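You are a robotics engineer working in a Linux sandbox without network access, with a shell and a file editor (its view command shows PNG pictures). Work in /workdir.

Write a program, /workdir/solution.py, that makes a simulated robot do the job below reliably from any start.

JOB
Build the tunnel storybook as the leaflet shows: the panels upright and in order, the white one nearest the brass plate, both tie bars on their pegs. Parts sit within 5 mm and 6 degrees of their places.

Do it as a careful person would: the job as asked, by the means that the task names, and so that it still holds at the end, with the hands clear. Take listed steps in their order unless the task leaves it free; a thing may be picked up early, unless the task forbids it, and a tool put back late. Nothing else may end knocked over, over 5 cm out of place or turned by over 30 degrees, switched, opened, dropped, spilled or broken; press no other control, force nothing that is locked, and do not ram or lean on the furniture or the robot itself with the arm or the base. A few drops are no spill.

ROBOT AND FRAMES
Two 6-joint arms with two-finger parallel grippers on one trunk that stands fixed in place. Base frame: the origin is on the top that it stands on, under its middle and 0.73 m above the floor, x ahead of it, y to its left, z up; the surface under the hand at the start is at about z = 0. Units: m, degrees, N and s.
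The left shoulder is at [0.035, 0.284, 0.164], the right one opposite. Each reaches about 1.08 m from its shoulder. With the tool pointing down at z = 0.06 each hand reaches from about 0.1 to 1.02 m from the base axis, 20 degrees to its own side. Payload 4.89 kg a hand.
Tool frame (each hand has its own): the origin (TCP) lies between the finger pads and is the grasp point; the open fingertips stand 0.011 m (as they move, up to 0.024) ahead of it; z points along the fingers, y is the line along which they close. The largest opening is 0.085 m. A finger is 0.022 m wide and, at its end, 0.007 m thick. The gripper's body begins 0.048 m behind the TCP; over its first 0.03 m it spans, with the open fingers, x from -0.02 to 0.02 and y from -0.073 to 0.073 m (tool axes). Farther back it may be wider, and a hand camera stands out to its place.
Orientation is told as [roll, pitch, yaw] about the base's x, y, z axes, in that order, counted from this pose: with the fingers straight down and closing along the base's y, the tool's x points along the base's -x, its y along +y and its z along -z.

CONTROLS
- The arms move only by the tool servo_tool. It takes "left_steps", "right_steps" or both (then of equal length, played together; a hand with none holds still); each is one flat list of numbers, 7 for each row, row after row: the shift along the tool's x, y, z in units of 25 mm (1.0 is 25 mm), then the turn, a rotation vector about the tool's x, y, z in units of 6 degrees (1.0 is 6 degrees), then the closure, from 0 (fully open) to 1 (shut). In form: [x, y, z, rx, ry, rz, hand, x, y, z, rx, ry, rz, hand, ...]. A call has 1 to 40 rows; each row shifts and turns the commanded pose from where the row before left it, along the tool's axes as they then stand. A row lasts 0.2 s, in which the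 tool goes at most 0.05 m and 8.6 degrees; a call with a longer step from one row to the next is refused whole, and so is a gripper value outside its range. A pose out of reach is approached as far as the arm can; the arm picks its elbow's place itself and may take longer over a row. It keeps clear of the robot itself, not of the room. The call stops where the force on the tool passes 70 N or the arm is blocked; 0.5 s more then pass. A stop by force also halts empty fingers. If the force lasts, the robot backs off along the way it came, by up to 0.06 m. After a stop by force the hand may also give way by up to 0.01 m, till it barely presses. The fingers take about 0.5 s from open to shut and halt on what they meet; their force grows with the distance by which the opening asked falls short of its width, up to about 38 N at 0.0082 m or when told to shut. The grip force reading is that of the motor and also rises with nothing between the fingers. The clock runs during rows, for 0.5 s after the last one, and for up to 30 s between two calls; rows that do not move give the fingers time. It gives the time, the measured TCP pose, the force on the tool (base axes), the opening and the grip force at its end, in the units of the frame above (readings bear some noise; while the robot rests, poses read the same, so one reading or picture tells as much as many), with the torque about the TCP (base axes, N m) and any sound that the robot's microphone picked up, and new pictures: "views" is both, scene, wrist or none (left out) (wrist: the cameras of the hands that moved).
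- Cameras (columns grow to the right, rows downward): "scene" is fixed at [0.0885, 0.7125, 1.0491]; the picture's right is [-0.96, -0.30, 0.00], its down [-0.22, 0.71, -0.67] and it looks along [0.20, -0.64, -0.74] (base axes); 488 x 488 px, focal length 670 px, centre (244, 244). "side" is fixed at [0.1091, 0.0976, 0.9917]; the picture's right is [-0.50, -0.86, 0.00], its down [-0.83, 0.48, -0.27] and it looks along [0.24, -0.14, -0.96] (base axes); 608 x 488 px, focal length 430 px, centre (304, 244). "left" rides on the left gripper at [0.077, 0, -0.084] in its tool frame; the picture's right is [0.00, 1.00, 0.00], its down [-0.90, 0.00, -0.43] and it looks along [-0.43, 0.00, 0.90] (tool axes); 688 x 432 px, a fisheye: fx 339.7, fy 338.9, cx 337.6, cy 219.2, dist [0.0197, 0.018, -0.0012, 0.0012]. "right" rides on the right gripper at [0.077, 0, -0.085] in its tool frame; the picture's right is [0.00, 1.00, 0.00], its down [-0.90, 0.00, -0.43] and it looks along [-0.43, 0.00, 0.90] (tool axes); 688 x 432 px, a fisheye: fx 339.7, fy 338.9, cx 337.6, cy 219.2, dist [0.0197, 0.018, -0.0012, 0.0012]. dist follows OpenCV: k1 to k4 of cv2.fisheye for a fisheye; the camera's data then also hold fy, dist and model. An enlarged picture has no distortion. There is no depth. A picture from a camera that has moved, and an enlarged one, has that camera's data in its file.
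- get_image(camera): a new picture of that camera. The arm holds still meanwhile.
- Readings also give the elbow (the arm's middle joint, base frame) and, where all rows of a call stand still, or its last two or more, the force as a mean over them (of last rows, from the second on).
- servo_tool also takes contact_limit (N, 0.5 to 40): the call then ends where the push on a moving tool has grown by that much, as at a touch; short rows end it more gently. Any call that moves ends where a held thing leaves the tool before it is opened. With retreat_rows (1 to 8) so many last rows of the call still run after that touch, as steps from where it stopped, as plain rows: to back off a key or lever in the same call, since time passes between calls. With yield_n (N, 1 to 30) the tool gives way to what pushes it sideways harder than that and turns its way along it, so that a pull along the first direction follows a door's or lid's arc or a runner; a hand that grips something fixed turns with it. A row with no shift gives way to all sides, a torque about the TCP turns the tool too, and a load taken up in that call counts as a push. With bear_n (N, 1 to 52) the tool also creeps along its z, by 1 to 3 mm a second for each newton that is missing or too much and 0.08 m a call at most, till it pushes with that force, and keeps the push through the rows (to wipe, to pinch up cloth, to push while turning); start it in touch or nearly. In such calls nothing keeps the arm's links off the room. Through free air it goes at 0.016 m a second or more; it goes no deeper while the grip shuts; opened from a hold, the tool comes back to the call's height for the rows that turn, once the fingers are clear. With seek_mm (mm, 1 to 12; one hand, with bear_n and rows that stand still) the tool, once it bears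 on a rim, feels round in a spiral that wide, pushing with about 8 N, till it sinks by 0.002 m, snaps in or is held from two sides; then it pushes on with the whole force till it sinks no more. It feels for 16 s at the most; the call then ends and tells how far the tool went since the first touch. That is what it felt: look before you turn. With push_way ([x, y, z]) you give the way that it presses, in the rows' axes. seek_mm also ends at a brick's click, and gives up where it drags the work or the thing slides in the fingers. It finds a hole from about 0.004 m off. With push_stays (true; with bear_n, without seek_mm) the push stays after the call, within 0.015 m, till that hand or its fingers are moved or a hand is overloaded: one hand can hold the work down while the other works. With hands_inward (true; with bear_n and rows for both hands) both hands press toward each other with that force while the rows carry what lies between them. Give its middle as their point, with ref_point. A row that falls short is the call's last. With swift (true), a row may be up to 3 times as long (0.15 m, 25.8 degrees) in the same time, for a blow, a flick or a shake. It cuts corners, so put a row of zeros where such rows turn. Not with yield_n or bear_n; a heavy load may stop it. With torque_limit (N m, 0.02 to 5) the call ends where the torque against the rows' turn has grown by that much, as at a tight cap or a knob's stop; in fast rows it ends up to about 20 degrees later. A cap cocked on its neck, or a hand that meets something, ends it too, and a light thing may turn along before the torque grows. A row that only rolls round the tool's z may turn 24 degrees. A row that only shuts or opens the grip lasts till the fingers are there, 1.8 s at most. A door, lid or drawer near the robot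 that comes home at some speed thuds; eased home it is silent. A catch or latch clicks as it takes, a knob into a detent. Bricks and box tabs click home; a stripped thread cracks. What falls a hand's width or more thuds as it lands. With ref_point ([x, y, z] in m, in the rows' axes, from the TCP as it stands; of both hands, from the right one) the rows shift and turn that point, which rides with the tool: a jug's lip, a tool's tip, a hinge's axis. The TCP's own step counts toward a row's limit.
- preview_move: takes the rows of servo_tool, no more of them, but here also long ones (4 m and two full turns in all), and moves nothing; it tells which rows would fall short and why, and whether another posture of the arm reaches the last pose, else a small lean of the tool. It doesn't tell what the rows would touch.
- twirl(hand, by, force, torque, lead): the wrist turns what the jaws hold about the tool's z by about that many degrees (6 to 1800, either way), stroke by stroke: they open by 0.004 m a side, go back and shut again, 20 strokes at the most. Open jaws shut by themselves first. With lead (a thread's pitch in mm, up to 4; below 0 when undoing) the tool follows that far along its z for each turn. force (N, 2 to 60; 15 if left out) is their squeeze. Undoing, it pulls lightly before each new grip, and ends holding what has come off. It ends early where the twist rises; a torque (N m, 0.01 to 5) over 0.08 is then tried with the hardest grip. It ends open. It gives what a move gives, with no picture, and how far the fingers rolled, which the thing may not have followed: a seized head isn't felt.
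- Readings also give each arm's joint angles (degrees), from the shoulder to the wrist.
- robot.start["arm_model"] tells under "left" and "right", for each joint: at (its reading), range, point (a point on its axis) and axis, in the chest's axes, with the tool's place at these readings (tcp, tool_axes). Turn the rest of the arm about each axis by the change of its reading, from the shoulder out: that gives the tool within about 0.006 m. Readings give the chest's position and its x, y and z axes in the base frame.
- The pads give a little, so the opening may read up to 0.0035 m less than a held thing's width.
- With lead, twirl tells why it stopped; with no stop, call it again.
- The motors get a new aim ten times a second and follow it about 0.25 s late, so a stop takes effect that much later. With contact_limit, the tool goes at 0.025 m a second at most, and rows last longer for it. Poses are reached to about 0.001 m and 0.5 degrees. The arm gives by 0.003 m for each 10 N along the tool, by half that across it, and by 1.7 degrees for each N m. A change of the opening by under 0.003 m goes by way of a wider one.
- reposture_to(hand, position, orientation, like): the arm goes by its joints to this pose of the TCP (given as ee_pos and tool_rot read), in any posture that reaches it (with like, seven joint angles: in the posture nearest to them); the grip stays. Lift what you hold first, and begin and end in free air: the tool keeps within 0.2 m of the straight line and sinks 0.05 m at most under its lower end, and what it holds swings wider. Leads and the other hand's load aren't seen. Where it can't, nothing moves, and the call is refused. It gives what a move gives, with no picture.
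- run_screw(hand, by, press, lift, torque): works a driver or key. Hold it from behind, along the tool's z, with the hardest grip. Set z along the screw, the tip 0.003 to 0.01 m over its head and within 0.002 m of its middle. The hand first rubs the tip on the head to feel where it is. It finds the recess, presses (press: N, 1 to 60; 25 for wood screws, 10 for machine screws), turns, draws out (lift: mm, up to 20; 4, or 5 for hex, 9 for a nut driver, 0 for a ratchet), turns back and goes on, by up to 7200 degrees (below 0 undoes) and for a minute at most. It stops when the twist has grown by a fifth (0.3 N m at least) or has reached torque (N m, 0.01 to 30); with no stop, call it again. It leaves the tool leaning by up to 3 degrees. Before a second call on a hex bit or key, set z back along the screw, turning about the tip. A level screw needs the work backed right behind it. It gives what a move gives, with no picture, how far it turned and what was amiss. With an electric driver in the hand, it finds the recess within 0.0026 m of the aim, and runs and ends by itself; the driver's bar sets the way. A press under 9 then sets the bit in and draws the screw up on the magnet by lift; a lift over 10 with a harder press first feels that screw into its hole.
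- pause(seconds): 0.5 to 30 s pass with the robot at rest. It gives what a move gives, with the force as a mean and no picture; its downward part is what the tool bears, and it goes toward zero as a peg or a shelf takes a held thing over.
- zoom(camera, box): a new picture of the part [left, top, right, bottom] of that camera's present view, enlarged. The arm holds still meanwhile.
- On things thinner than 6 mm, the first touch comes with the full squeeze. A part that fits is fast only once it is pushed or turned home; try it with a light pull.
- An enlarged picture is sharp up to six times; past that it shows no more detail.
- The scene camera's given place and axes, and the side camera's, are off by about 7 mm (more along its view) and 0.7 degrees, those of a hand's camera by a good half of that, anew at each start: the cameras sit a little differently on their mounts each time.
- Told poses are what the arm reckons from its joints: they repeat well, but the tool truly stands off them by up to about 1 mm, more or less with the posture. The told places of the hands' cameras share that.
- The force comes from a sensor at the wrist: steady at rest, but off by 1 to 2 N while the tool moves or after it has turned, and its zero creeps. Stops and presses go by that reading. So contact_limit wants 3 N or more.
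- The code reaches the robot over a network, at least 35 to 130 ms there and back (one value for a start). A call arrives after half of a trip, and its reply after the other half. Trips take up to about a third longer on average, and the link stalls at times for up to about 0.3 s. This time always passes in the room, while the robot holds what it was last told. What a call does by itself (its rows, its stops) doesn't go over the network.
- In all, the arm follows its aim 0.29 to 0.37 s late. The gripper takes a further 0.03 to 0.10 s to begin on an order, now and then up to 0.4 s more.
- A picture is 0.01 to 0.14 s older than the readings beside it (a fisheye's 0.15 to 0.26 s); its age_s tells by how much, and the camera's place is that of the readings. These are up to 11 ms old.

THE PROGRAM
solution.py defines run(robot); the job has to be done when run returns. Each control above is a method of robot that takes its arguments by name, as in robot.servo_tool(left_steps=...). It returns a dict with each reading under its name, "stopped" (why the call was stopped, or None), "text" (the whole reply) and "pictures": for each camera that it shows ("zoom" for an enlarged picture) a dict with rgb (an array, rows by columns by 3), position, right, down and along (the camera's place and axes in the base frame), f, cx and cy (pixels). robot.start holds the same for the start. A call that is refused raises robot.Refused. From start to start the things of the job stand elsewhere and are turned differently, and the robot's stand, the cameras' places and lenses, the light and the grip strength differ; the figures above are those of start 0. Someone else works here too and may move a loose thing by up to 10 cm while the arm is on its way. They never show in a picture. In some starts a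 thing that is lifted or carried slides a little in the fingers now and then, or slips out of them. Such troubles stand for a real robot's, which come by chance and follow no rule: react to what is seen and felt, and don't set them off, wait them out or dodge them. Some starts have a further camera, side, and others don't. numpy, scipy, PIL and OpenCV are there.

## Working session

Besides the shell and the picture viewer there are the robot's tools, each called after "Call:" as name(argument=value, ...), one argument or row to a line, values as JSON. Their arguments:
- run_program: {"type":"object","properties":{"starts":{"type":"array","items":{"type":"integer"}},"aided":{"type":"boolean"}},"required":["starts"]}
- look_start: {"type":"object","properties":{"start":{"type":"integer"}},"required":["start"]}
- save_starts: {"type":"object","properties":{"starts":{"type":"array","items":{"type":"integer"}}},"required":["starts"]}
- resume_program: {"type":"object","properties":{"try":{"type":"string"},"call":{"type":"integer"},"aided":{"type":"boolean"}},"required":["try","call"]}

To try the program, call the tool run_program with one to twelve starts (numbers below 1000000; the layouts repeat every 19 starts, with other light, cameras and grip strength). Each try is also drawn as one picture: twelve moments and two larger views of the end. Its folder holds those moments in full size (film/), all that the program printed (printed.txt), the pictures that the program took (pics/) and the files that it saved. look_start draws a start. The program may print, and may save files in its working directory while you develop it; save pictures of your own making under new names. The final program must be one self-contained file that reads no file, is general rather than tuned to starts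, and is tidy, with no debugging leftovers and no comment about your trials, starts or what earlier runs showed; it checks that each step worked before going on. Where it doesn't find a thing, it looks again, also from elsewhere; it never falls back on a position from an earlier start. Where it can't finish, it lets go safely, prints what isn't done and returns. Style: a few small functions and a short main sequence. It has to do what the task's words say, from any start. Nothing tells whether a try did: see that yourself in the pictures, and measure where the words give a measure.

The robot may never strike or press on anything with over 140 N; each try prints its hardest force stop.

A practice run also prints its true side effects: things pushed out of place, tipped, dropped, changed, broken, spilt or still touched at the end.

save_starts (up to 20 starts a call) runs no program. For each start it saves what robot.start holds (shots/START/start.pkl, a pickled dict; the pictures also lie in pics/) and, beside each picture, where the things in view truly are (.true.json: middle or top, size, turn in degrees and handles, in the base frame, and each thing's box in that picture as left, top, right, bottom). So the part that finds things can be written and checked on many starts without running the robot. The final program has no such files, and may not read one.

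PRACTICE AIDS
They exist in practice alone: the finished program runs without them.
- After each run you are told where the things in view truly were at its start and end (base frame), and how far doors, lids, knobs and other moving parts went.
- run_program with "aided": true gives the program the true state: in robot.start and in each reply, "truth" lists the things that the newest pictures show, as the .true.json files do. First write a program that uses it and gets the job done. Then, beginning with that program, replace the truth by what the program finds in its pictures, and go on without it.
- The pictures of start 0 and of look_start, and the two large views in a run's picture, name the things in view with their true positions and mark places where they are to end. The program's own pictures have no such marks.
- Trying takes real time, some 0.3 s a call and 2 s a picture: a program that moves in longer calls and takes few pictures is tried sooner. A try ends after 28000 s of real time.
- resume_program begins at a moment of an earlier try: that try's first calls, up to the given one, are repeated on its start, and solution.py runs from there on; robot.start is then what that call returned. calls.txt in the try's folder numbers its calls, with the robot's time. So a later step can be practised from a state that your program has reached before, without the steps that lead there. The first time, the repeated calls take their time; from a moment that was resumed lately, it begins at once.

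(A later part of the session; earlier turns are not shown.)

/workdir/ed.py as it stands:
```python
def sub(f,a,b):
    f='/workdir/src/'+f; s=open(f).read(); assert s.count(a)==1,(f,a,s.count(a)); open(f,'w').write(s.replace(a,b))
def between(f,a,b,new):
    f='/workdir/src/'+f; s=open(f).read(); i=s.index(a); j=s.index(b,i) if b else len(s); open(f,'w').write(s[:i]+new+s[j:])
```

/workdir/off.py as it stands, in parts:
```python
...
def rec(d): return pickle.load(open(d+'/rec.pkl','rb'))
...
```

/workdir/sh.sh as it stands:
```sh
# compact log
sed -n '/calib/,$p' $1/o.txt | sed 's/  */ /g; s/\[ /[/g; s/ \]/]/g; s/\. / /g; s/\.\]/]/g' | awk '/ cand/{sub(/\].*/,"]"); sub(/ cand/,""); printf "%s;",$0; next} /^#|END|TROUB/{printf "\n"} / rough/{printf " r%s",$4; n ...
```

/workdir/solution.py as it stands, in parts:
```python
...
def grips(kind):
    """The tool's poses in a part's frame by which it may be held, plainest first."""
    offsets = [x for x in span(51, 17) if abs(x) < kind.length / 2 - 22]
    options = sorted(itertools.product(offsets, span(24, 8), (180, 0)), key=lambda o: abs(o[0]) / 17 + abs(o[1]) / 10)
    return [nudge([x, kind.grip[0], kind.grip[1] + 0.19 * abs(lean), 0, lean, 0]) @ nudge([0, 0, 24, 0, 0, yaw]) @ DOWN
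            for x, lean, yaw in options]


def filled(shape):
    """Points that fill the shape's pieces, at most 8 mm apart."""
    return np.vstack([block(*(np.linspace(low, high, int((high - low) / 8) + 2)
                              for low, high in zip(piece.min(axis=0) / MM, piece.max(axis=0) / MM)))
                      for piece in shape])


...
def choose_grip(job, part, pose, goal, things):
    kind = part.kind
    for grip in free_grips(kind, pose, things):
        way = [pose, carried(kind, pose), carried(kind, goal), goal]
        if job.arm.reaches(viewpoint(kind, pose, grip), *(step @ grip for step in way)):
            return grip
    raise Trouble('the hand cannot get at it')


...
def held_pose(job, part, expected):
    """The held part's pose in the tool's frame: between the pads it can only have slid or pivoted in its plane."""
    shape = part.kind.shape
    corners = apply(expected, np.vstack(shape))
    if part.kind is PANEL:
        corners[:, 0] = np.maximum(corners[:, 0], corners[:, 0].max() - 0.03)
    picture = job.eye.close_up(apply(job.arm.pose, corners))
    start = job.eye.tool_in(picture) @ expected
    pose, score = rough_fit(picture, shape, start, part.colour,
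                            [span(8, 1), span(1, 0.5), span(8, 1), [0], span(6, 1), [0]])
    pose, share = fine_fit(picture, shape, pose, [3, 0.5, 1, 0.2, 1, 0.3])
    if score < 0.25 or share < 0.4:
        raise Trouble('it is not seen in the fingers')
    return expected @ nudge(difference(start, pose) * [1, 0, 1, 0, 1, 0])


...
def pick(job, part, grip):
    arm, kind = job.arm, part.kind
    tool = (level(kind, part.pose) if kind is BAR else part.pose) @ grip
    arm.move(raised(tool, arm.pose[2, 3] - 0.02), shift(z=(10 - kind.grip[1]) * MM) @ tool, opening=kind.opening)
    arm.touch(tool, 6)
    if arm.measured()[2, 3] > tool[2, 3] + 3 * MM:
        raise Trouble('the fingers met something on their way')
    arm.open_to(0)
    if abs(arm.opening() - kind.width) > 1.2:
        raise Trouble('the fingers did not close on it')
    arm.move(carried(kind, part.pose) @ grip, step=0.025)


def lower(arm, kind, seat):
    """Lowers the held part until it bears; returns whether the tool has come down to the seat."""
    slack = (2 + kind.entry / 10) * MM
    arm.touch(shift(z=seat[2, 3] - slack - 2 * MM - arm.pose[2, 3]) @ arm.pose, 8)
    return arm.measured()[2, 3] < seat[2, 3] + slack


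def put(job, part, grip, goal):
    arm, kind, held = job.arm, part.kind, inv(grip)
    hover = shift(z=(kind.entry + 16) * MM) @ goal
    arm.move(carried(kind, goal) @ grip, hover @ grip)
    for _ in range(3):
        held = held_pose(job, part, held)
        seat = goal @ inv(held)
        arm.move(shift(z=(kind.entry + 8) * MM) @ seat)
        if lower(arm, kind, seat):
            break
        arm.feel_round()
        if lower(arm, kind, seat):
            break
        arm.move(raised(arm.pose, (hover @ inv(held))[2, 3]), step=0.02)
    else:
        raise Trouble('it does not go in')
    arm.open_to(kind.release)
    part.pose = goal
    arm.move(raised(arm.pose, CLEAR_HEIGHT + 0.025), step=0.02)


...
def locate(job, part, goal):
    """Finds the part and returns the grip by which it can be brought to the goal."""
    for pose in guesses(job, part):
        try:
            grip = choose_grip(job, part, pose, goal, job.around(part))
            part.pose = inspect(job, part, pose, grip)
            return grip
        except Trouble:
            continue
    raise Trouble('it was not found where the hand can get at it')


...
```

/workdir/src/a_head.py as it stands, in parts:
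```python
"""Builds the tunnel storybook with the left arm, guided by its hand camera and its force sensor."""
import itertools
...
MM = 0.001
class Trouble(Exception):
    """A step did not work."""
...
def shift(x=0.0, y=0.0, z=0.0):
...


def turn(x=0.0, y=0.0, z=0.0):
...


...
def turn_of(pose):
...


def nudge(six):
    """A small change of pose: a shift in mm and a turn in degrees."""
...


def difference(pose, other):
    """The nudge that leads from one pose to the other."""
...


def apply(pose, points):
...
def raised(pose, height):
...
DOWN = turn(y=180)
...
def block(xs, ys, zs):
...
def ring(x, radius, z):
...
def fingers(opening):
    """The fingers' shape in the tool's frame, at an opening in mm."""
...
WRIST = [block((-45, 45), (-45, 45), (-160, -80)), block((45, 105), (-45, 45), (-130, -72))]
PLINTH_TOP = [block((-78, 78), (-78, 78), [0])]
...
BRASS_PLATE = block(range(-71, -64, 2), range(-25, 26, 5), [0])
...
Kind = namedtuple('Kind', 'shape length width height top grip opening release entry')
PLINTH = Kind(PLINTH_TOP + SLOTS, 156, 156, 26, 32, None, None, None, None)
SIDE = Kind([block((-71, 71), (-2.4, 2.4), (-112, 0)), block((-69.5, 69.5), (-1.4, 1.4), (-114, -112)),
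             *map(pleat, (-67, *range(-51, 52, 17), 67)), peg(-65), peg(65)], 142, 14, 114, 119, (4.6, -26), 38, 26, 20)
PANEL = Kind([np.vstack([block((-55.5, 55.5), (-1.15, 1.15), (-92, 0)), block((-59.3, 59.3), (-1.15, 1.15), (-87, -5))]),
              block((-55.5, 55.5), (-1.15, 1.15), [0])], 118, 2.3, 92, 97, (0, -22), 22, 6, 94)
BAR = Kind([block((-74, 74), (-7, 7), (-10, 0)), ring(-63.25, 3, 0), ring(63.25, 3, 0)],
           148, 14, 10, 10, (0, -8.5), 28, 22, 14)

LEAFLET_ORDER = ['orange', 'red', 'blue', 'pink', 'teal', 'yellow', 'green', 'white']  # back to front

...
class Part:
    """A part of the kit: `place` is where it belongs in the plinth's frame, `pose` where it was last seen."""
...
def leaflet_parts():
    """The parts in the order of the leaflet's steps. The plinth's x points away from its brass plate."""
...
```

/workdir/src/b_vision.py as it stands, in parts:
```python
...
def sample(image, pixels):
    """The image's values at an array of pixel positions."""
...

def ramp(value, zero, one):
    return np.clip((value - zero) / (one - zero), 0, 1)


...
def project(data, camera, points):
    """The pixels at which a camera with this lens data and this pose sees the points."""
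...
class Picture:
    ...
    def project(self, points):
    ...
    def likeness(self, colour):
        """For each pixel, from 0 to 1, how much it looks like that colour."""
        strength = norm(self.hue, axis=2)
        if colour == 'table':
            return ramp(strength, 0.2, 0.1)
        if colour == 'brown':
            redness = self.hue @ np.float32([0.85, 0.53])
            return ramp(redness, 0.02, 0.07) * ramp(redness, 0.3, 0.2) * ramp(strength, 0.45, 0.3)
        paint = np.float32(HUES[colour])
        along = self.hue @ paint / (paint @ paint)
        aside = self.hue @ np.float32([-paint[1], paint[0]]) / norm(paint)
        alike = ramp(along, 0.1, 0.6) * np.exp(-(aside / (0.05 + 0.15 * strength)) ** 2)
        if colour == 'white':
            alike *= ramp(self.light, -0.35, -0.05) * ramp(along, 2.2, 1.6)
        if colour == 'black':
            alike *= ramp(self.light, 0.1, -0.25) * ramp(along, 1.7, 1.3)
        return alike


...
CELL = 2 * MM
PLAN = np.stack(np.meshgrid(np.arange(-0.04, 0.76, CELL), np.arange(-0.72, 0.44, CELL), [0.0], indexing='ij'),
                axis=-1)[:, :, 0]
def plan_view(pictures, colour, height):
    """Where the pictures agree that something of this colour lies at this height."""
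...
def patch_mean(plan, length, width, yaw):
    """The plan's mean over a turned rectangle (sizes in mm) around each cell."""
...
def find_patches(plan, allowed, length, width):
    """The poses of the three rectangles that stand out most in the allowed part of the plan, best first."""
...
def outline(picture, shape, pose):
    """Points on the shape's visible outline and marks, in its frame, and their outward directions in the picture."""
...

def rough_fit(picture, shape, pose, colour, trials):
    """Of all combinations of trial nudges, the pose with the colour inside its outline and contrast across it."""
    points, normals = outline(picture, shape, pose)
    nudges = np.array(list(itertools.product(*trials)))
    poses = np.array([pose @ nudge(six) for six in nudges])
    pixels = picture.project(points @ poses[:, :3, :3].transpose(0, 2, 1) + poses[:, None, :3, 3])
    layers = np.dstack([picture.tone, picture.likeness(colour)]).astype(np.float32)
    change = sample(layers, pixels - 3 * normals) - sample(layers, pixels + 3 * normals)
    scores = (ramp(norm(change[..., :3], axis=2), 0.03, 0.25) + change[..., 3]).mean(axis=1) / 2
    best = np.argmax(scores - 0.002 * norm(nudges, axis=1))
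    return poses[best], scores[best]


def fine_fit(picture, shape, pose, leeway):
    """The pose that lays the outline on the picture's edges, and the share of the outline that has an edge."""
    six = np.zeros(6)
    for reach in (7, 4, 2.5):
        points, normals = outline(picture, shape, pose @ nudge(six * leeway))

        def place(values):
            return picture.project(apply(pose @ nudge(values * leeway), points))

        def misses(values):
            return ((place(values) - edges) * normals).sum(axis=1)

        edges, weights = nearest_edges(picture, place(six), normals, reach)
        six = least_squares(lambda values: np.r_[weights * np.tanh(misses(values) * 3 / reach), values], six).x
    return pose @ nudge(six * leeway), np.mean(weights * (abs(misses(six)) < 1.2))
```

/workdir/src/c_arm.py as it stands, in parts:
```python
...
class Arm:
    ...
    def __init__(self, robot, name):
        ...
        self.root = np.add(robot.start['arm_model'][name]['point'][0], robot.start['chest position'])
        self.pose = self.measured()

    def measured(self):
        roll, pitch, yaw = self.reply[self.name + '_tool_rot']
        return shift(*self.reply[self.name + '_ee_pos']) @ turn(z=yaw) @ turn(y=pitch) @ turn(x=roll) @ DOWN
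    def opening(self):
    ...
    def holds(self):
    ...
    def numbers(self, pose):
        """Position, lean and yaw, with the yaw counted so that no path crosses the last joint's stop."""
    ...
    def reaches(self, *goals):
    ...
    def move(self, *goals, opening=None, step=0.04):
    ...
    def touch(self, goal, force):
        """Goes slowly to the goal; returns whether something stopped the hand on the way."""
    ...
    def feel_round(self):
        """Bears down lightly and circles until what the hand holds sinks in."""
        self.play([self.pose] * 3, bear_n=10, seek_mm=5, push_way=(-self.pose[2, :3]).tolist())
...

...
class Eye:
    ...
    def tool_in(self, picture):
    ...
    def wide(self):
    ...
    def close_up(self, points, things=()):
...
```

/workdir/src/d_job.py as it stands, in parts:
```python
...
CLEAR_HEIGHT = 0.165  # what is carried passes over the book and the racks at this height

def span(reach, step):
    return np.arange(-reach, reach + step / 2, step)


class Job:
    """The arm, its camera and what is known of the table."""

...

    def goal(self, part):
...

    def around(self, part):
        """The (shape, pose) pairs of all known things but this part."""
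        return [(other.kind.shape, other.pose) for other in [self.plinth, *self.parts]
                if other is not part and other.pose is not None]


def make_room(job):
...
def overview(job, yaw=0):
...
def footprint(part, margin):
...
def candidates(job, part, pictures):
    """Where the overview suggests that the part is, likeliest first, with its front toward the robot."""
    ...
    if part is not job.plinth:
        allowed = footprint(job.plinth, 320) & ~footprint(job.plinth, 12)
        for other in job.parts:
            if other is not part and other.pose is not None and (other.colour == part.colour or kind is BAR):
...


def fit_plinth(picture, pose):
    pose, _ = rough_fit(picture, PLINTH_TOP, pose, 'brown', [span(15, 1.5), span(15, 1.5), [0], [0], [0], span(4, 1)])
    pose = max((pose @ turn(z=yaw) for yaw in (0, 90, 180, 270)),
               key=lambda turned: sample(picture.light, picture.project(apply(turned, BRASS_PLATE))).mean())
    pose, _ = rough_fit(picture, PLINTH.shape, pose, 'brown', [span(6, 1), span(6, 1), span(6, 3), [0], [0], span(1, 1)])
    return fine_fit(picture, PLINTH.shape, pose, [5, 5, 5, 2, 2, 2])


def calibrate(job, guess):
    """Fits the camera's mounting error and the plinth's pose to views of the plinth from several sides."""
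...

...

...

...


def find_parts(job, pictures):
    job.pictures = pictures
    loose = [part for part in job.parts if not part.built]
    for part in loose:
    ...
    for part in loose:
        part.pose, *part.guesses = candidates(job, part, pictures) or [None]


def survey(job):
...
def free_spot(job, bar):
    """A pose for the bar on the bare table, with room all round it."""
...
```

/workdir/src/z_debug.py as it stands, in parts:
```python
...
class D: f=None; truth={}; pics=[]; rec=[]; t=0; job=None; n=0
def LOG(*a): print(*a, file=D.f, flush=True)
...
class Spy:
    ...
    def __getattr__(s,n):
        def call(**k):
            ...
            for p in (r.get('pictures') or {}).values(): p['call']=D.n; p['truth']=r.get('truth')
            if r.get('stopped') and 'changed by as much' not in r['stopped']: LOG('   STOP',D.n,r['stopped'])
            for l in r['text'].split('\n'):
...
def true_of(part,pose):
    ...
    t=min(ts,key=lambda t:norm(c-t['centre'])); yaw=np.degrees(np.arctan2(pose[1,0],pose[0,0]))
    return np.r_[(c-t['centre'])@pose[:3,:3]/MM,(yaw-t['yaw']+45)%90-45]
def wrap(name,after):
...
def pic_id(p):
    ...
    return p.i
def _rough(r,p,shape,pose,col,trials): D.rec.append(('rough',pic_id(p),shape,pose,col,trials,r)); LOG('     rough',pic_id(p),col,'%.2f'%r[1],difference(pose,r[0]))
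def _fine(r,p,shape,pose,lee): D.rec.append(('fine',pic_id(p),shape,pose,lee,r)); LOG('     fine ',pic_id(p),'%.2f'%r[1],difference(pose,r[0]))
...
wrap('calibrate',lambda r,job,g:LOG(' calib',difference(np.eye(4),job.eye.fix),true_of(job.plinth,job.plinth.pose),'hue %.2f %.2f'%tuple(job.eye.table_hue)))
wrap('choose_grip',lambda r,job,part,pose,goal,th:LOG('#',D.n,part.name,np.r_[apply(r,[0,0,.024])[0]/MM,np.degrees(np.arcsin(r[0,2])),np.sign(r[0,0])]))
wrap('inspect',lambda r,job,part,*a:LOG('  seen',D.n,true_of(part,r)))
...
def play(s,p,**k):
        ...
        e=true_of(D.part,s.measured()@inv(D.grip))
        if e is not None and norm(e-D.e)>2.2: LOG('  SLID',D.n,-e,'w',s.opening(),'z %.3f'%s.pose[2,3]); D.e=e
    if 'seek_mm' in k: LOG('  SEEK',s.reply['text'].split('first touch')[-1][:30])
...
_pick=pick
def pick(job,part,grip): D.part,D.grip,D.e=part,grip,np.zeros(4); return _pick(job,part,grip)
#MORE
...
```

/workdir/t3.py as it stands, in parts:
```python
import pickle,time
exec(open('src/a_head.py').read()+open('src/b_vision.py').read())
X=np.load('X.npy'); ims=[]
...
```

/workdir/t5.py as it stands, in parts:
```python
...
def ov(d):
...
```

View /workdir/pics/a.png

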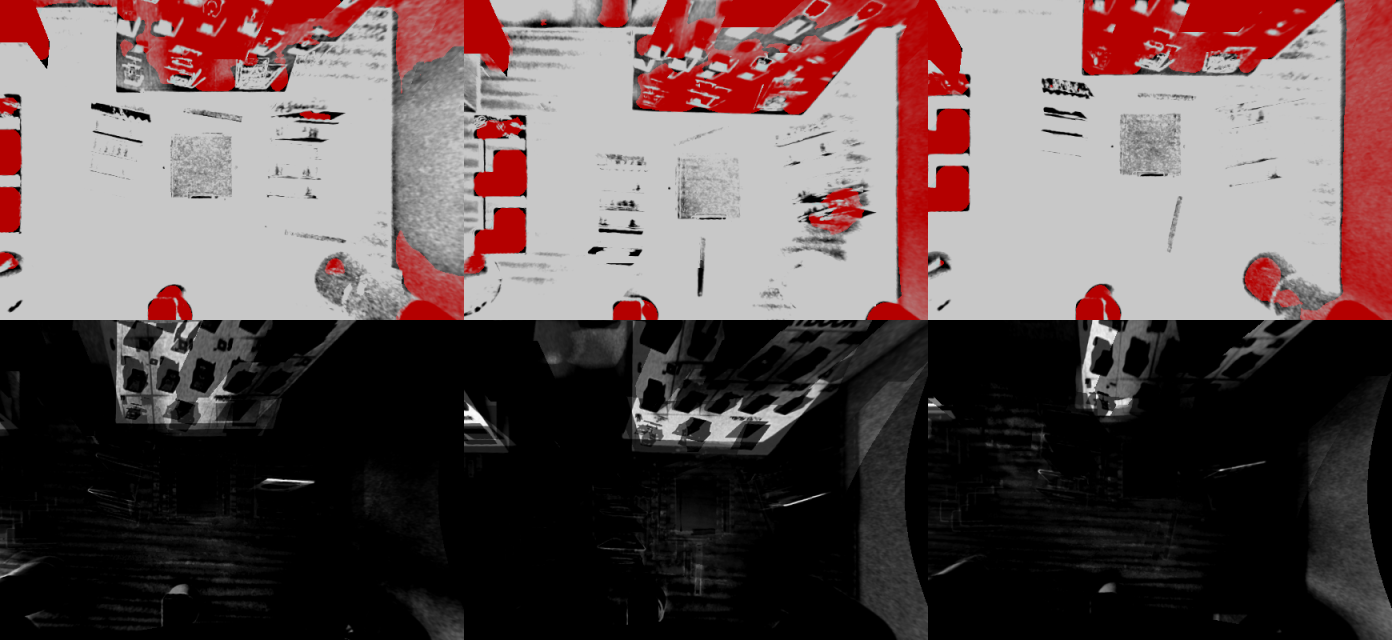

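```bash
cd /workdir; python - <<'E'
from ed import *
between('a_head.py','BAR = Kind','LEAFLET_ORDER','''BAR = Kind([block((-74, 74), (-7, 7), (-10, 0)), block((-74, 74), (-7, 7), [0]), ring(-63.25, 3.3, 0),
            ring(63.25, 3.3, 0)], 148, 14, 10, 10, (0, -8.5), 28, 22, 14)
LEAFLET = [block((-220, 220), (-100, 0), (0, 300))]  # from the middle of its foot, along its sloping face
LEAFLET_SLOPE = 27

''')
between('b_vision.py','def rough_fit','def fine_fit','''def rough_fit(picture, shape, pose, colour, ranges, steps):
    """Searches ever more finely for the pose with the colour inside its outline and contrast across it."""
    points, normals = outline(picture, shape, pose)
    layers = np.float32(np.dstack([picture.tone, picture.likeness(colour)]))
    pixels_per_mm = picture.data['f'] * MM / norm(apply(pose, points) - picture.camera[:3, 3], axis=1, keepdims=True)

    def score(nudges, margin):
        poses = np.array([pose @ nudge(six) for six in nudges])
        pixels = picture.project(points @ poses[:, :3, :3].transpose(0, 2, 1) + poses[:, None, :3, 3])
        change = sample(layers, pixels - margin * normals) - sample(layers, pixels + margin * normals)
        return (ramp(norm(change[..., :3], axis=2), 0.03, 0.25) + change[..., 3]).mean(axis=1) / 2

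    nudges = np.array(list(itertools.product(*map(span, ranges, steps))))
    around = np.array(list(itertools.product(*map(span, np.minimum(ranges, steps), steps))))
    for scale in (1, 0.5, 0.25):
        margin = np.maximum(2, scale * pixels_per_mm)
        scores = np.concatenate([score(some, margin) for some in np.array_split(nudges, len(nudges) // 1000 + 1)])
        order = np.argsort(0.002 * norm(nudges, axis=1) - scores)
        best, nudges = nudges[order[0]], np.unique(np.vstack(nudges[order[:30], None] + around * scale / 2), axis=0)
    return pose @ nudge(best), scores[order[0]]


''')
sub('b_vision.py','def ramp(','''def span(reach, step):
    return np.arange(-reach, reach + step / 2, step)


def ramp(''')
sub('b_vision.py','ramp(self.light, -0.35, -0.05)','ramp(self.light, -0.7, -0.3)')
between('d_job.py','def span','class Job','')
between('d_job.py','def fit_plinth','def calibrate','''def fit_plinth(picture, pose):
    pose, _ = rough_fit(picture, PLINTH_TOP, pose, 'brown', [15, 15, 0, 0, 0, 4], [1.5, 1.5, 1, 1, 1, 1])
    pose = max((pose @ turn(z=yaw) for yaw in (0, 90, 180, 270)),
               key=lambda turned: sample(picture.light, picture.project(apply(turned, BRASS_PLATE))).mean())
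    pose, _ = rough_fit(picture, PLINTH.shape, pose, 'brown', [6, 6, 9, 0, 0, 1], [1.5, 1.5, 3, 1, 1, 1])
    return fine_fit(picture, PLINTH.shape, pose, [5, 5, 5, 2, 2, 2])


''')
sub('d_job.py','''        allowed = footprint(job.plinth, 320) & ~footprint(job.plinth, 12)
''','''        aside, ahead, _ = np.moveaxis(apply(inv(job.leaflet), PLAN), -1, 0)
        allowed = footprint(job.plinth, 330) & ~footprint(job.plinth, 12) & ((ahead > 0.01) | (abs(aside) > 0.24 - ahead))
''')
sub('d_job.py','''def find_parts(''','''def find_leaflet(job, pictures):
    """The leaflet's foot is the long straight edge behind the plinth at which the table's colour ends."""
    table = plan_view(pictures, 'table', 0)
    offset = PLAN - job.plinth.pose[:3, 3]
    behind = (offset[..., 0] > 0.1) & (abs(offset[..., 1]) < 0.25)
    for foot in find_patches(np.roll(table, 2, axis=0) - np.roll(table, -2, axis=0), behind, 420, 6):
        return foot @ turn(x=LEAFLET_SLOPE)
    raise Trouble('the leaflet was not found')


def find_parts(''')
sub('d_job.py','''    find_parts(job, pictures)

''','''    job.leaflet = find_leaflet(job, pictures)
    find_parts(job, pictures)

''')
sub('d_job.py','''        return [(other.kind.shape, other.pose) for other in [self.plinth, *self.parts]
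                if other is not part and other.pose is not None]''','''        return [(LEAFLET, self.leaflet)] + [(other.kind.shape, other.pose) for other in [self.plinth, *self.parts]
                                            if other is not part and other.pose is not None]''')
sub('z_debug.py',"col,trials): D.rec.append(('rough',pic_id(p),shape,pose,col,trials,r))","col,*trials): D.rec.append(('rough',pic_id(p),shape,pose,col,trials,r))")
E
cat > t6.py <<'E'
from t5 import *
import off
class J: pass
def truth(ps):
    o={}
    for p in ps:
        for t in p.data['truth']:
            if 'centre' in t: o[t['name'],tuple(np.round(t['centre'],2))]=t
    return list(o.values())
fp=off.find_patches; S=[]
def f2(plan,al,l,w):
    r=fp(plan,al,l,w); S.clear()
    for p in r:
        c=tuple(np.int32(np.round((p[:2,3]-PLAN[0,0,:2])/CELL))); y=turn_of(p)[2]; S.append((patch_mean(plan,l,w,y)-patch_mean(plan,l+24,w+24,y))[c]/(1-l*w/(l+24)/(w+24)))
    return r
off.find_patches=f2
for d in sum([sorted(glob.glob('runs/'+a)) for a in sys.argv[1:]],[]):
    ps,P,_=ov(d); th=truth(ps); j=J(); j.plinth=Part('p',PLINTH,'brown'); j.plinth.pose=P; j.parts=leaflet_parts(); j.leaflet=find_leaflet(j,ps)
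    t=[t for t in th if 'storybook' in t['name']][0]; o=[str(difference(shift(*t['centre'][:2])@turn(z=t['yaw']+180),j.leaflet@turn(x=-27))[[0,1,5]].round())+'%.2f/%.2f'%(S+[0])[:2].__iter__().__reduce__()[1][0].__class__(S+[0])[:2].__class__.__call__ if 0 else str(difference(shift(*t['centre'][:2])@turn(z=t['yaw']+180),j.leaflet@turn(x=-27))[[0,1,5]].round())]
    for part in j.parts:
        c=candidates(j,part,ps); part.pose=c[0] if c else None
        key='pleated' if part.kind is SIDE else 'tie' if part.kind is BAR else part.colour+' painted'; C=np.array([t['centre'][:2] for t in th if key in t['name']])
        ok=[norm(C-p[:2,3],axis=1).min()<.016 for p in c]
        o.append('%s:%s%d/%d'%(part.colour[:3],'' if ok and ok[0] else 'BAD',100*max([s for s,k in zip(S,ok) if k]+[0]),100*max([s for s,k in zip(S,ok) if not k]+[0])))
    print(d[-7:],' '.join(o))
E
python t6.py '013*' '011_start3'
```

```text
_start0 [-10.  96.   0.] bla:59/24 bla:47/25 ora:43/0 red:60/11 blu:69/19 pin:64/14 tea:69/12 yel:50/13 gre:61/0 whi:68/25 bro:84/15 bro:83/32
start11 [-11.  92.   1.] bla:63/21 bla:53/27 ora:50/0 red:58/12 blu:56/19 pin:66/15 tea:50/10 yel:41/10 gre:43/0 whi:73/23 bro:86/17 bro:82/32
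_start2 [ 3. 96. -1.] bla:71/20 bla:69/36 ora:33/11 red:52/20 blu:63/33 pin:59/13 tea:69/0 yel:48/22 gre:66/17 whi:65/25 bro:84/17 bro:55/32
_start4 [-1. 94.  0.] bla:50/19 bla:42/19 ora:47/16 red:59/12 blu:61/17 pin:48/33 tea:51/15 yel:30/0 gre:59/0 whi:67/29 bro:81/19 bro:81/33
_start5 [-25.  95.   1.] bla:70/22 bla:67/26 ora:40/0 red:54/11 blu:62/24 pin:67/12 tea:53/10 yel:63/14 gre:49/11 whi:69/38 bro:85/18 bro:84/32
_start8 [74. 94. -1.] bla:66/24 bla:66/29 ora:38/0 red:61/12 blu:68/24 pin:64/12 tea:63/12 yel:49/14 gre:65/13 whi:68/27 bro:88/17 bro:77/33
_start3 [-2. 94.  0.] bla:58/14 bla:36/25 ora:52/0 red:49/25 blu:49/20 pin:61/14 tea:47/14 yel:50/24 gre:35/0 whi:66/25 bro:78/18 bro:59/30
```

```bash
cd /workdir; cat > src/e_build.py <<'E'


# ---------------------------------------------------------------- choosing a grip

def grips(arm, kind, pose):
    """The tool's poses in a part's frame by which it may be held, plainest first."""
    options, heading = [], arm.numbers(arm.pose)[5]
    for x, lean, yaw in itertools.product(span(51, 17), span(24, 8), (0, 180)):
        if abs(x) < kind.length / 2 - 22:
            tips = nudge([x, kind.grip[0], kind.grip[1] + 0.19 * abs(lean), 0, lean, 0])
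            grip = tips @ nudge([0, 0, 24, 0, 0, yaw]) @ DOWN
            options.append((abs(x) / 17 + abs(lean) / 10 + abs(arm.numbers(pose @ grip)[5] - heading) / 400, grip))
    return [grip for _, grip in sorted(options, key=lambda option: option[0])]


def filled(shape):
    """Points that fill the shape's pieces, at most 8 mm apart."""
    return np.vstack([block(*(np.linspace(low, high, int((high - low) / 8) + 2)
                              for low, high in zip(piece.min(axis=0) / MM, piece.max(axis=0) / MM)))
                      for piece in shape])


def meets(points, things, margin):
    """Whether any point lies in or under one of these (shape, pose) pairs."""
    for shape, pose in things:
        local, corners = apply(inv(pose), points), np.vstack(shape)
        if np.any(np.all(local < corners.max(axis=0) + margin, axis=1)
                  & np.all(local[:, :2] > corners.min(axis=0)[:2] - margin, axis=1)):
            return True
    return False


def carried(kind, pose):
    return raised(pose, CLEAR_HEIGHT + max(kind.height, 40) * MM)


def drawn_clear(job, kind, pose):
    """A pose just above this one from which the part can rise without catching on an arm's base."""
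    pose = shift(z=8 * MM) @ pose
    for arm in (job.arm, job.other_arm):
        away = min(apply(pose, block(span(kind.length / 2, 4), [0], [0]))[:, :2] - arm.root[:2], key=norm)
        if kind is BAR and norm(away) < 0.125:
            pose = shift(*away * (0.125 / norm(away) - 1)) @ pose
    return pose


def choose_grip(job, part, goal):
    kind, hand = part.kind, filled(fingers(part.kind.opening) + WRIST)
    way = [carried(kind, part.pose), part.pose, carried(kind, drawn_clear(job, kind, part.pose)),
           carried(kind, goal), goal]
    for margin in (10 * MM, 3 * MM):
        for grip in grips(job.arm, kind, part.pose):
            if (not meets(apply(part.pose @ grip, hand), job.around(part), margin)
                    and job.arm.reaches(*(pose @ grip for pose in way))):
                return grip
    raise Trouble('the hand cannot get at it')


# ---------------------------------------------------------------- looking at one part

def level(pose):
    return shift(*pose[:3, 3]) @ turn(z=np.degrees(np.arctan2(pose[1, 0], pose[0, 0])))


def inspect(job, part, pose):
    """The part's pose from a close look at where it should be, or None. A panel is seen a little from its front."""
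    shape, aim = part.kind.shape, level(pose) @ shift(y=0.035 if part.kind is PANEL else 0)
    views = (raised(aim @ turn(*turn_of(grip)) @ shift(-0.02, 0, -0.135), CLEAR_HEIGHT + 0.02)
             for grip in grips(job.arm, part.kind, aim))
    view = next(filter(job.arm.reaches, views), None)
    if view is None:
        return None
    job.arm.move(view, opening=85)
    picture = job.eye.close_up(apply(pose, np.vstack(shape)), job.around(part))
    roll = 0 if part.kind is BAR else 3
    pose, score = rough_fit(picture, shape, level(pose), part.colour, [18, 14, 0, roll, 0, 6], [3, 1, 1, 3, 1, 1])
    pose, share = fine_fit(picture, shape, pose, [3, 3, 0.1, roll / 3, 0, 2])
    return pose if score > 0.4 and share > 0.5 else None


def guesses(job, part, goal):
    """Where the part was last seen, where it was going, then where new overviews suggest that it is."""
    if part.pose is not None:
        yield from [part.pose, goal]
    for yaw in (0, 90):
        find_parts(job, overview(job, yaw))
        yield from part.guesses


def locate(job, part, goal):
    for guess in guesses(job, part, goal):
        pose = inspect(job, part, guess)
        if pose is not None:
            return pose
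    raise Trouble('it was not found')


def held_pose(job, part, expected):
    """The held part's pose in the tool's frame: between the pads it can only have slid or pivoted in its plane."""
    shape = part.kind.shape
    corners = apply(expected, np.vstack(shape))
    if part.kind is PANEL:
        corners[:, 0] = np.maximum(corners[:, 0], corners[:, 0].max() - 0.03)
    picture = job.eye.close_up(apply(job.arm.pose, corners))
    start = job.eye.tool_in(picture) @ expected
    pose, score = rough_fit(picture, shape, start, part.colour, [12, 0.7, 10, 0, 12, 0], [1.5, 0.7, 2.5, 1, 1.5, 1])
    pose, share = fine_fit(picture, shape, pose, [3, 0.5, 1, 0.2, 1, 0.3])
    if score < 0.4 or share < 0.5:
        raise Trouble('it is not seen in the fingers')
    return expected @ nudge(difference(start, pose) * [1, 0, 1, 0, 1, 0])


# ---------------------------------------------------------------- moving one part

def pick(job, part, grip):
    arm, kind, tool = job.arm, part.kind, part.pose @ grip
    arm.move(raised(tool, arm.pose[2, 3] - 0.02), shift(z=(12 - kind.grip[1]) * MM) @ tool, opening=kind.opening)
    arm.touch(tool, 6)
    if arm.measured()[2, 3] > tool[2, 3] + 3 * MM:
        raise Trouble('the fingers met something on their way')
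    arm.open_to(0)
    if abs(arm.opening() - kind.width) > 1.2:
        arm.open_to(max(kind.opening, arm.opening() + 5))
        raise Trouble('the fingers did not close on it')
    clear = drawn_clear(job, kind, part.pose)
    arm.move(clear @ grip, carried(kind, clear) @ grip, step=0.025)


def lower(arm, kind, seat):
    """Lowers the held part until it bears; returns whether the tool has come down to the seat."""
    slack = (2 + kind.entry / 10) * MM
    arm.touch(shift(z=seat[2, 3] - slack - 2 * MM - arm.pose[2, 3]) @ arm.pose, 8)
    if not arm.holds():
        raise Trouble('it slipped out of the fingers')
    return arm.measured()[2, 3] < seat[2, 3] + slack


def put(job, part, grip, goal):
    arm, kind, held = job.arm, part.kind, inv(grip)
    arm.move(carried(kind, goal) @ grip)
    for _ in range(4):
        held = held_pose(job, part, held)
        seat = goal @ inv(held)
        arm.move(carried(kind, goal) @ inv(held), shift(z=(kind.entry + 16) * MM) @ seat)
        if lower(arm, kind, seat) or (arm.feel_round() and lower(arm, kind, seat)):
            part.pose = goal
            arm.open_to(kind.release)
            return
        arm.move(raised(arm.pose, (carried(kind, goal) @ inv(held))[2, 3]), step=0.02)
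    raise Trouble('it does not go in')


def withdraw(job, part, grip):
    """Lifts the hand clear; a part that it still holds is first set down where it came from."""
    arm = job.arm
    if arm.holds():
        above = carried(part.kind, part.pose) @ grip
        arm.move(raised(arm.pose, above[2, 3]), above, step=0.025)
        arm.touch(part.pose @ grip, 6)
        arm.open_to(part.kind.release)
    arm.move(raised(arm.pose, CLEAR_HEIGHT + 0.025), step=0.02)


def sits(pose, goal):
    miss = min((difference(goal, pose @ turn(z=yaw)) for yaw in (0, 180)), key=norm)
    return norm(miss[:3]) < 4 and norm(miss[3:]) < 3


def bring(job, part, goal):
    """Looks at the part and moves it, over again until it is seen to sit at the goal."""
    for attempt in itertools.count():
        part.pose = locate(job, part, goal)
        if sits(part.pose, goal):
            return
        if attempt == 5:
            raise Trouble('five tries did not bring it to its place')
        grip = choose_grip(job, part, goal)
        try:
            pick(job, part, grip)
            put(job, part, grip, goal)
        except Trouble as trouble:
            print(f'{part.name}: {trouble}')
        withdraw(job, part, grip)


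def set_bars_aside(job):
    """Moves a bar to a free spot if the finished book would stand in the hand's way."""
    book = [(part.kind.shape, job.goal(part)) for part in job.parts]
    for bar in job.parts:
        if bar.kind is BAR and bar.pose is not None:
            if meets(apply(bar.pose @ DOWN, filled(fingers(BAR.opening))), book, 12 * MM):
                bring(job, bar, free_spot(job, bar))
E
python - <<'E'
from ed import *
sub('a_head.py','(-220, 220)','(-280, 280)')
sub('c_arm.py','''sinks in."""''','''sinks in; returns whether it did."""
        height = self.measured()[2, 3]''')
sub('c_arm.py','''        self.pose = self.measured()

    def open_to''','''        self.pose = self.measured()
        return self.pose[2, 3] < height - 3 * MM

    def open_to''')
sub('d_job.py','''        part.pose, *part.guesses = candidates(job, part, pictures) or [None]''','''        part.guesses = candidates(job, part, pictures)
        part.pose = part.guesses[0] if part.guesses else None''')
sub('z_debug.py',"lambda r,job,part,pose,goal,th:","lambda r,job,part,goal:")
sub('z_debug.py',"LOG('#',D.n,part.name,","LOG('  grip',")
sub('z_debug.py',"+45)%90-45]","+45)%90-45,t['tilt']]")
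sub('z_debug.py',"np.zeros(4)","np.zeros(5)")
sub('z_debug.py',"norm(e-D.e)>2.2","norm(e-D.e)>3.2")
sub('z_debug.py',"'changed by as much' not in r['stopped']","'changed by as much' not in r['stopped'] and 'it sank' not in r['stopped']")
sub('z_debug.py',"#MORE","""_bring=bring
def bring(job,part,goal): LOG('#',D.n,part.name); return _bring(job,part,goal)
wrap('pick',lambda *a:0); wrap('put',lambda *a:0)
def verdict(job):
    P=D.truth['dark wooden plinth'][0]; P=shift(*P['centre'][:2],.032); bad=[]; worst=0
    for part in job.parts:
        e=true_of(part,P@part.place); worst=max(worst,norm(e[:3]))
        if norm(e[:3])>3.5 or max(abs(e[3:]))>3: bad.append((part.name,e))
    LOG('VERDICT','BAD' if bad else 'OK','%.1f'%worst,bad)
#MORE""")
E
cat > src/y_test.py <<'E'
def run(robot):
    job=Job(robot); make_room(job); survey(job)
    try:
        set_bars_aside(job)
        for part in job.parts:
            bring(job,part,job.goal(part)); part.built=True
        verdict(job)
    except Trouble as e:
        pic_id(job.eye.wide()); LOG('TROUBLE',e)
E
cat > ev.sh <<'E'
for d in runs/$1*; do echo "== $d"; sh sh.sh $d | grep "MOVED\|STOP\|SOUND\| ! \|None\|TROUB\|VERD\|END\|rror$2" | cut -c1-${3:-600}; echo "  slid $(grep -c SLID $d/o.txt) seek $(grep -c SEEK $d/o.txt)"; done
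E
sh mk.sh
```

```text
(no output)
```

Call:
run_program(
  starts=[0,4,6,17],
  aided=true,
)

```text
start 0: the program ran to its end; ended at 420 s after 272 calls; force stops 0; side effects: none; picture: runs/015_start0/film.png
truly, at the start (base frame, m): black pleated side middle [0.457, 0.128, 0.069], turned 167.0 degrees; black pleated side middle [0.452, -0.294, 0.069], turned 176.0 degrees; white painted panel middle [0.357, -0.288, 0.051], turned -94.0 degrees; green painted panel middle [0.277, 0.169, 0.051], turned -103.0 degrees; yellow painted panel middle [0.268, -0.283, 0.051], turned -94.0 degrees; teal painted panel middle [0.409, 0.139, 0.051], turned -103.0 degrees; pink painted panel middle [0.402, -0.291, 0.051], turned -94.0 degrees; blue painted panel middle [0.321, 0.159, 0.051], turned -103.0 degrees; red painted panel middle [0.312, -0.286, 0.051], turned -94.0 degrees; orange painted panel middle [0.365, 0.149, 0.051], turned -103.0 degrees; dark tie bar middle [0.167, -0.347, 0.005], turned 80.0 degrees; dark tie bar middle [0.473, -0.094, 0.005], turned 80.0 degrees; storybook leaflet middle [0.624, -0.062, 0.133], turned -90.0 degrees; slotted rack middle [0.373, 0.147, 0.01], turned -103.0 degrees; slotted rack middle [0.365, -0.289, 0.01], turned -94.0 degrees; brown front cover middle [0.49, 0.442, 0.014], turned -90.0 degrees
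truly, at the end (base frame, m): black pleated side middle [0.34, -0.121, 0.076], turned 90.0 degrees; black pleated side middle [0.34, -0.004, 0.076], turned -90.0 degrees; white painted panel middle [0.281, -0.062, 0.078], turned -90.0 degrees; green painted panel middle [0.298, -0.062, 0.078], turned -90.0 degrees; yellow painted panel middle [0.315, -0.062, 0.078], turned -90.0 degrees; teal painted panel middle [0.332, -0.062, 0.078], turned -90.0 degrees; pink painted panel middle [0.349, -0.062, 0.078], turned -90.0 degrees; blue painted panel middle [0.366, -0.062, 0.078], turned -90.0 degrees; red painted panel middle [0.383, -0.062, 0.078], turned -90.0 degrees; orange painted panel middle [0.4, -0.062, 0.078], turned -90.0 degrees; dark tie bar middle [0.404, -0.062, 0.131], turned 90.0 degrees; dark tie bar middle [0.275, -0.062, 0.131], turned 90.0 degrees; dark wooden plinth middle [0.341, -0.062, 0.019], turned -90.0 degrees; slotted rack middle [0.374, 0.147, 0.01], turned -103.0 degrees; slotted rack middle [0.367, -0.289, 0.01], turned -93.0 degrees; storybook leaflet middle [0.624, -0.062, 0.133], turned -90.0 degrees
truly, parts that move: purple page flap turns from 180 (shut) to 0 (open) degrees: -0 at the start, -0 to -0 on the way, -0 at the end; orange page flap turns from 180 (shut) to 0 (open) degrees: -0 at the start, -0 to -0 on the way, -0 at the end

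start 4: the program ran to its end; ended at 404 s after 251 calls; force stops 0; side effects: none; picture: runs/015_start4/film.png
truly, at the start (base frame, m): black pleated side middle [0.421, 0.22, 0.069], turned -149.0 degrees; black pleated side middle [0.51, -0.306, 0.069], turned 173.0 degrees; white painted panel middle [0.416, -0.294, 0.051], turned -97.0 degrees; green painted panel middle [0.262, 0.126, 0.051], turned -59.0 degrees; yellow painted panel middle [0.326, -0.283, 0.051], turned -97.0 degrees; teal painted panel middle [0.378, 0.195, 0.051], turned -59.0 degrees; pink painted panel middle [0.46, -0.3, 0.051], turned -97.0 degrees; blue painted panel middle [0.301, 0.149, 0.051], turned -59.0 degrees; red painted panel middle [0.371, -0.288, 0.051], turned -97.0 degrees; orange painted panel middle [0.34, 0.172, 0.051], turned -59.0 degrees; dark tie bar middle [0.175, -0.317, 0.005], turned -154.0 degrees; dark tie bar middle [0.524, -0.079, 0.005], turned -103.0 degrees; storybook leaflet middle [0.672, -0.067, 0.133], turned -90.0 degrees; slotted rack middle [0.424, -0.295, 0.01], turned -97.0 degrees; dark wooden plinth middle [0.39, -0.062, 0.019], turned -90.0 degrees; brown front cover middle [0.54, 0.442, 0.014], turned -90.0 degrees
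truly, at the end (base frame, m): black pleated side middle [0.391, -0.005, 0.076], turned -90.0 degrees; black pleated side middle [0.39, -0.122, 0.076], turned 90.0 degrees; white painted panel middle [0.331, -0.064, 0.078], turned -90.0 degrees; green painted panel middle [0.349, -0.064, 0.078], turned -90.0 degrees; yellow painted panel middle [0.366, -0.064, 0.078], turned -90.0 degrees; teal painted panel middle [0.382, -0.065, 0.078], turned -90.0 degrees; pink painted panel middle [0.399, -0.065, 0.078], turned -90.0 degrees; blue painted panel middle [0.416, -0.065, 0.078], turned -90.0 degrees; red painted panel middle [0.433, -0.065, 0.078], turned -90.0 degrees; orange painted panel middle [0.45, -0.065, 0.078], turned -90.0 degrees; dark tie bar middle [0.325, -0.065, 0.131], turned -90.0 degrees; dark tie bar middle [0.455, -0.065, 0.131], turned -91.0 degrees; dark wooden plinth middle [0.39, -0.063, 0.019], turned -90.0 degrees; slotted rack middle [0.431, -0.296, 0.01], turned -97.0 degrees; slotted rack middle [0.351, 0.179, 0.01], turned -60.0 degrees; storybook leaflet middle [0.672, -0.067, 0.133], turned -90.0 degrees
truly, parts that move: purple page flap turns from 180 (shut) to 0 (open) degrees: -0 at the start, -0 to -0 on the way, -0 at the end; orange page flap turns from 180 (shut) to 0 (open) degrees: -0 at the start, -0 to -0 on the way, -0 at the end

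start 6: the program ran to its end; ended at 80 s after 182 calls; force stops 0; side effects: none; picture: runs/015_start6/film.png
truly, at the start (base frame, m): black pleated side middle [0.368, 0.201, 0.069], turned -150.0 degrees; black pleated side middle [0.389, -0.282, 0.069], turned -176.0 degrees; white painted panel middle [0.294, -0.288, 0.051], turned -86.0 degrees; green painted panel middle [0.207, 0.109, 0.051], turned -60.0 degrees; yellow painted panel middle [0.205, -0.294, 0.051], turned -86.0 degrees; teal painted panel middle [0.324, 0.176, 0.051], turned -60.0 degrees; pink painted panel middle [0.339, -0.285, 0.051], turned -86.0 degrees; blue painted panel middle [0.246, 0.131, 0.051], turned -60.0 degrees; red painted panel middle [0.249, -0.291, 0.051], turned -86.0 degrees; orange painted panel middle [0.285, 0.154, 0.051], turned -60.0 degrees; dark tie bar middle [0.162, -0.086, 0.005], turned 151.0 degrees; dark tie bar middle [0.475, -0.056, 0.005], turned -98.0 degrees; storybook leaflet middle [0.617, 0.008, 0.133], turned -89.0 degrees; dark wooden plinth middle [0.34, -0.062, 0.019], turned -90.0 degrees; brown front cover middle [0.49, 0.442, 0.014], turned -90.0 degrees; orange page flap middle [0.405, 0.42, 0.012], turned to -0.0 degrees (shut 180.0, open 0.0)
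truly, at the end (base frame, m): black pleated side middle [0.368, 0.201, 0.069], turned -150.0 degrees; black pleated side middle [0.389, -0.282, 0.069], turned -176.0 degrees; white painted panel middle [0.294, -0.288, 0.051], turned -86.0 degrees; green painted panel middle [0.207, 0.109, 0.051], turned -60.0 degrees; yellow painted panel middle [0.205, -0.294, 0.051], turned -86.0 degrees; teal painted panel middle [0.324, 0.176, 0.051], turned -60.0 degrees; pink painted panel middle [0.339, -0.285, 0.051], turned -86.0 degrees; blue painted panel middle [0.246, 0.131, 0.051], turned -60.0 degrees; red painted panel middle [0.249, -0.291, 0.051], turned -86.0 degrees; orange painted panel middle [0.285, 0.154, 0.051], turned -60.0 degrees; dark tie bar middle [0.162, -0.086, 0.005], turned 151.0 degrees; dark tie bar middle [0.475, -0.056, 0.005], turned -98.0 degrees; storybook leaflet middle [0.617, 0.008, 0.133], turned -89.0 degrees; dark wooden plinth middle [0.34, -0.062, 0.019], turned -90.0 degrees; slotted rack middle [0.302, -0.288, 0.01], turned -86.0 degrees; slotted rack middle [0.292, 0.158, 0.01], turned -60.0 degrees
truly, parts that move: orange page flap turns from 180 (shut) to 0 (open) degrees: -0 at the start, -0 to -0 on the way, -0 at the end

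start 17: the program ran to its end; ended at 302 s after 162 calls; force stops 0; side effects: none; picture: runs/015_start17/film.png
truly, at the start (base frame, m): black pleated side middle [0.379, 0.166, 0.069], turned 165.0 degrees; black pleated side middle [0.394, -0.328, 0.069], turned 173.0 degrees; white painted panel middle [0.3, -0.317, 0.051], turned -97.0 degrees; green painted panel middle [0.201, 0.213, 0.051], turned -105.0 degrees; yellow painted panel middle [0.211, -0.305, 0.051], turned -97.0 degrees; teal painted panel middle [0.331, 0.178, 0.051], turned -105.0 degrees; pink painted panel middle [0.345, -0.322, 0.051], turned -97.0 degrees; blue painted panel middle [0.244, 0.201, 0.051], turned -105.0 degrees; red painted panel middle [0.256, -0.311, 0.051], turned -97.0 degrees; orange painted panel middle [0.288, 0.19, 0.051], turned -105.0 degrees; dark tie bar middle [0.135, 0.006, 0.005], turned -176.0 degrees; dark tie bar middle [0.479, 0.008, 0.005], turned -89.0 degrees; storybook leaflet middle [0.617, -0.018, 0.133], turned -89.0 degrees; brown front cover middle [0.49, 0.442, 0.014], turned -90.0 degrees; orange page flap middle [0.405, 0.42, 0.012], turned to -0.0 degrees (shut 180.0, open 0.0); binding leaflet middle [0.624, 0.713, 0.133], turned -90.0 degrees
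truly, at the end (base frame, m): black pleated side middle [0.341, -0.005, 0.076], turned -90.0 degrees; black pleated side middle [0.341, -0.122, 0.076], turned 90.0 degrees; white painted panel middle [0.301, -0.316, 0.051], turned -97.0 degrees; green painted panel middle [0.203, 0.213, 0.051], turned -105.0 degrees; yellow painted panel middle [0.211, -0.305, 0.051], turned -97.0 degrees; teal painted panel middle [0.333, 0.177, 0.051], turned -105.0 degrees; pink painted panel middle [0.346, -0.057, 0.091], turned 180.0 degrees; blue painted panel middle [0.367, -0.064, 0.078], turned -91.0 degrees; red painted panel middle [0.383, -0.064, 0.078], turned -90.0 degrees; orange painted panel middle [0.4, -0.064, 0.078], turned -90.0 degrees; dark tie bar middle [0.135, 0.006, 0.005], turned -176.0 degrees; dark tie bar middle [0.136, -0.138, 0.005], turned -90.0 degrees; dark wooden plinth middle [0.341, -0.063, 0.019], turned -90.0 degrees; slotted rack middle [0.297, 0.187, 0.01], turned -105.0 degrees; storybook leaflet middle [0.617, -0.018, 0.133], turned -89.0 degrees; slotted rack middle [0.309, -0.318, 0.01], turned -97.0 degrees
truly, parts that move: orange page flap turns from 180 (shut) to 0 (open) degrees: -0 at the start, -0 to -0 on the way, -0 at the end; purple page flap turns from 180 (shut) to 0 (open) degrees: -0 at the start, -0 to -0 on the way, -0 at the end
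```

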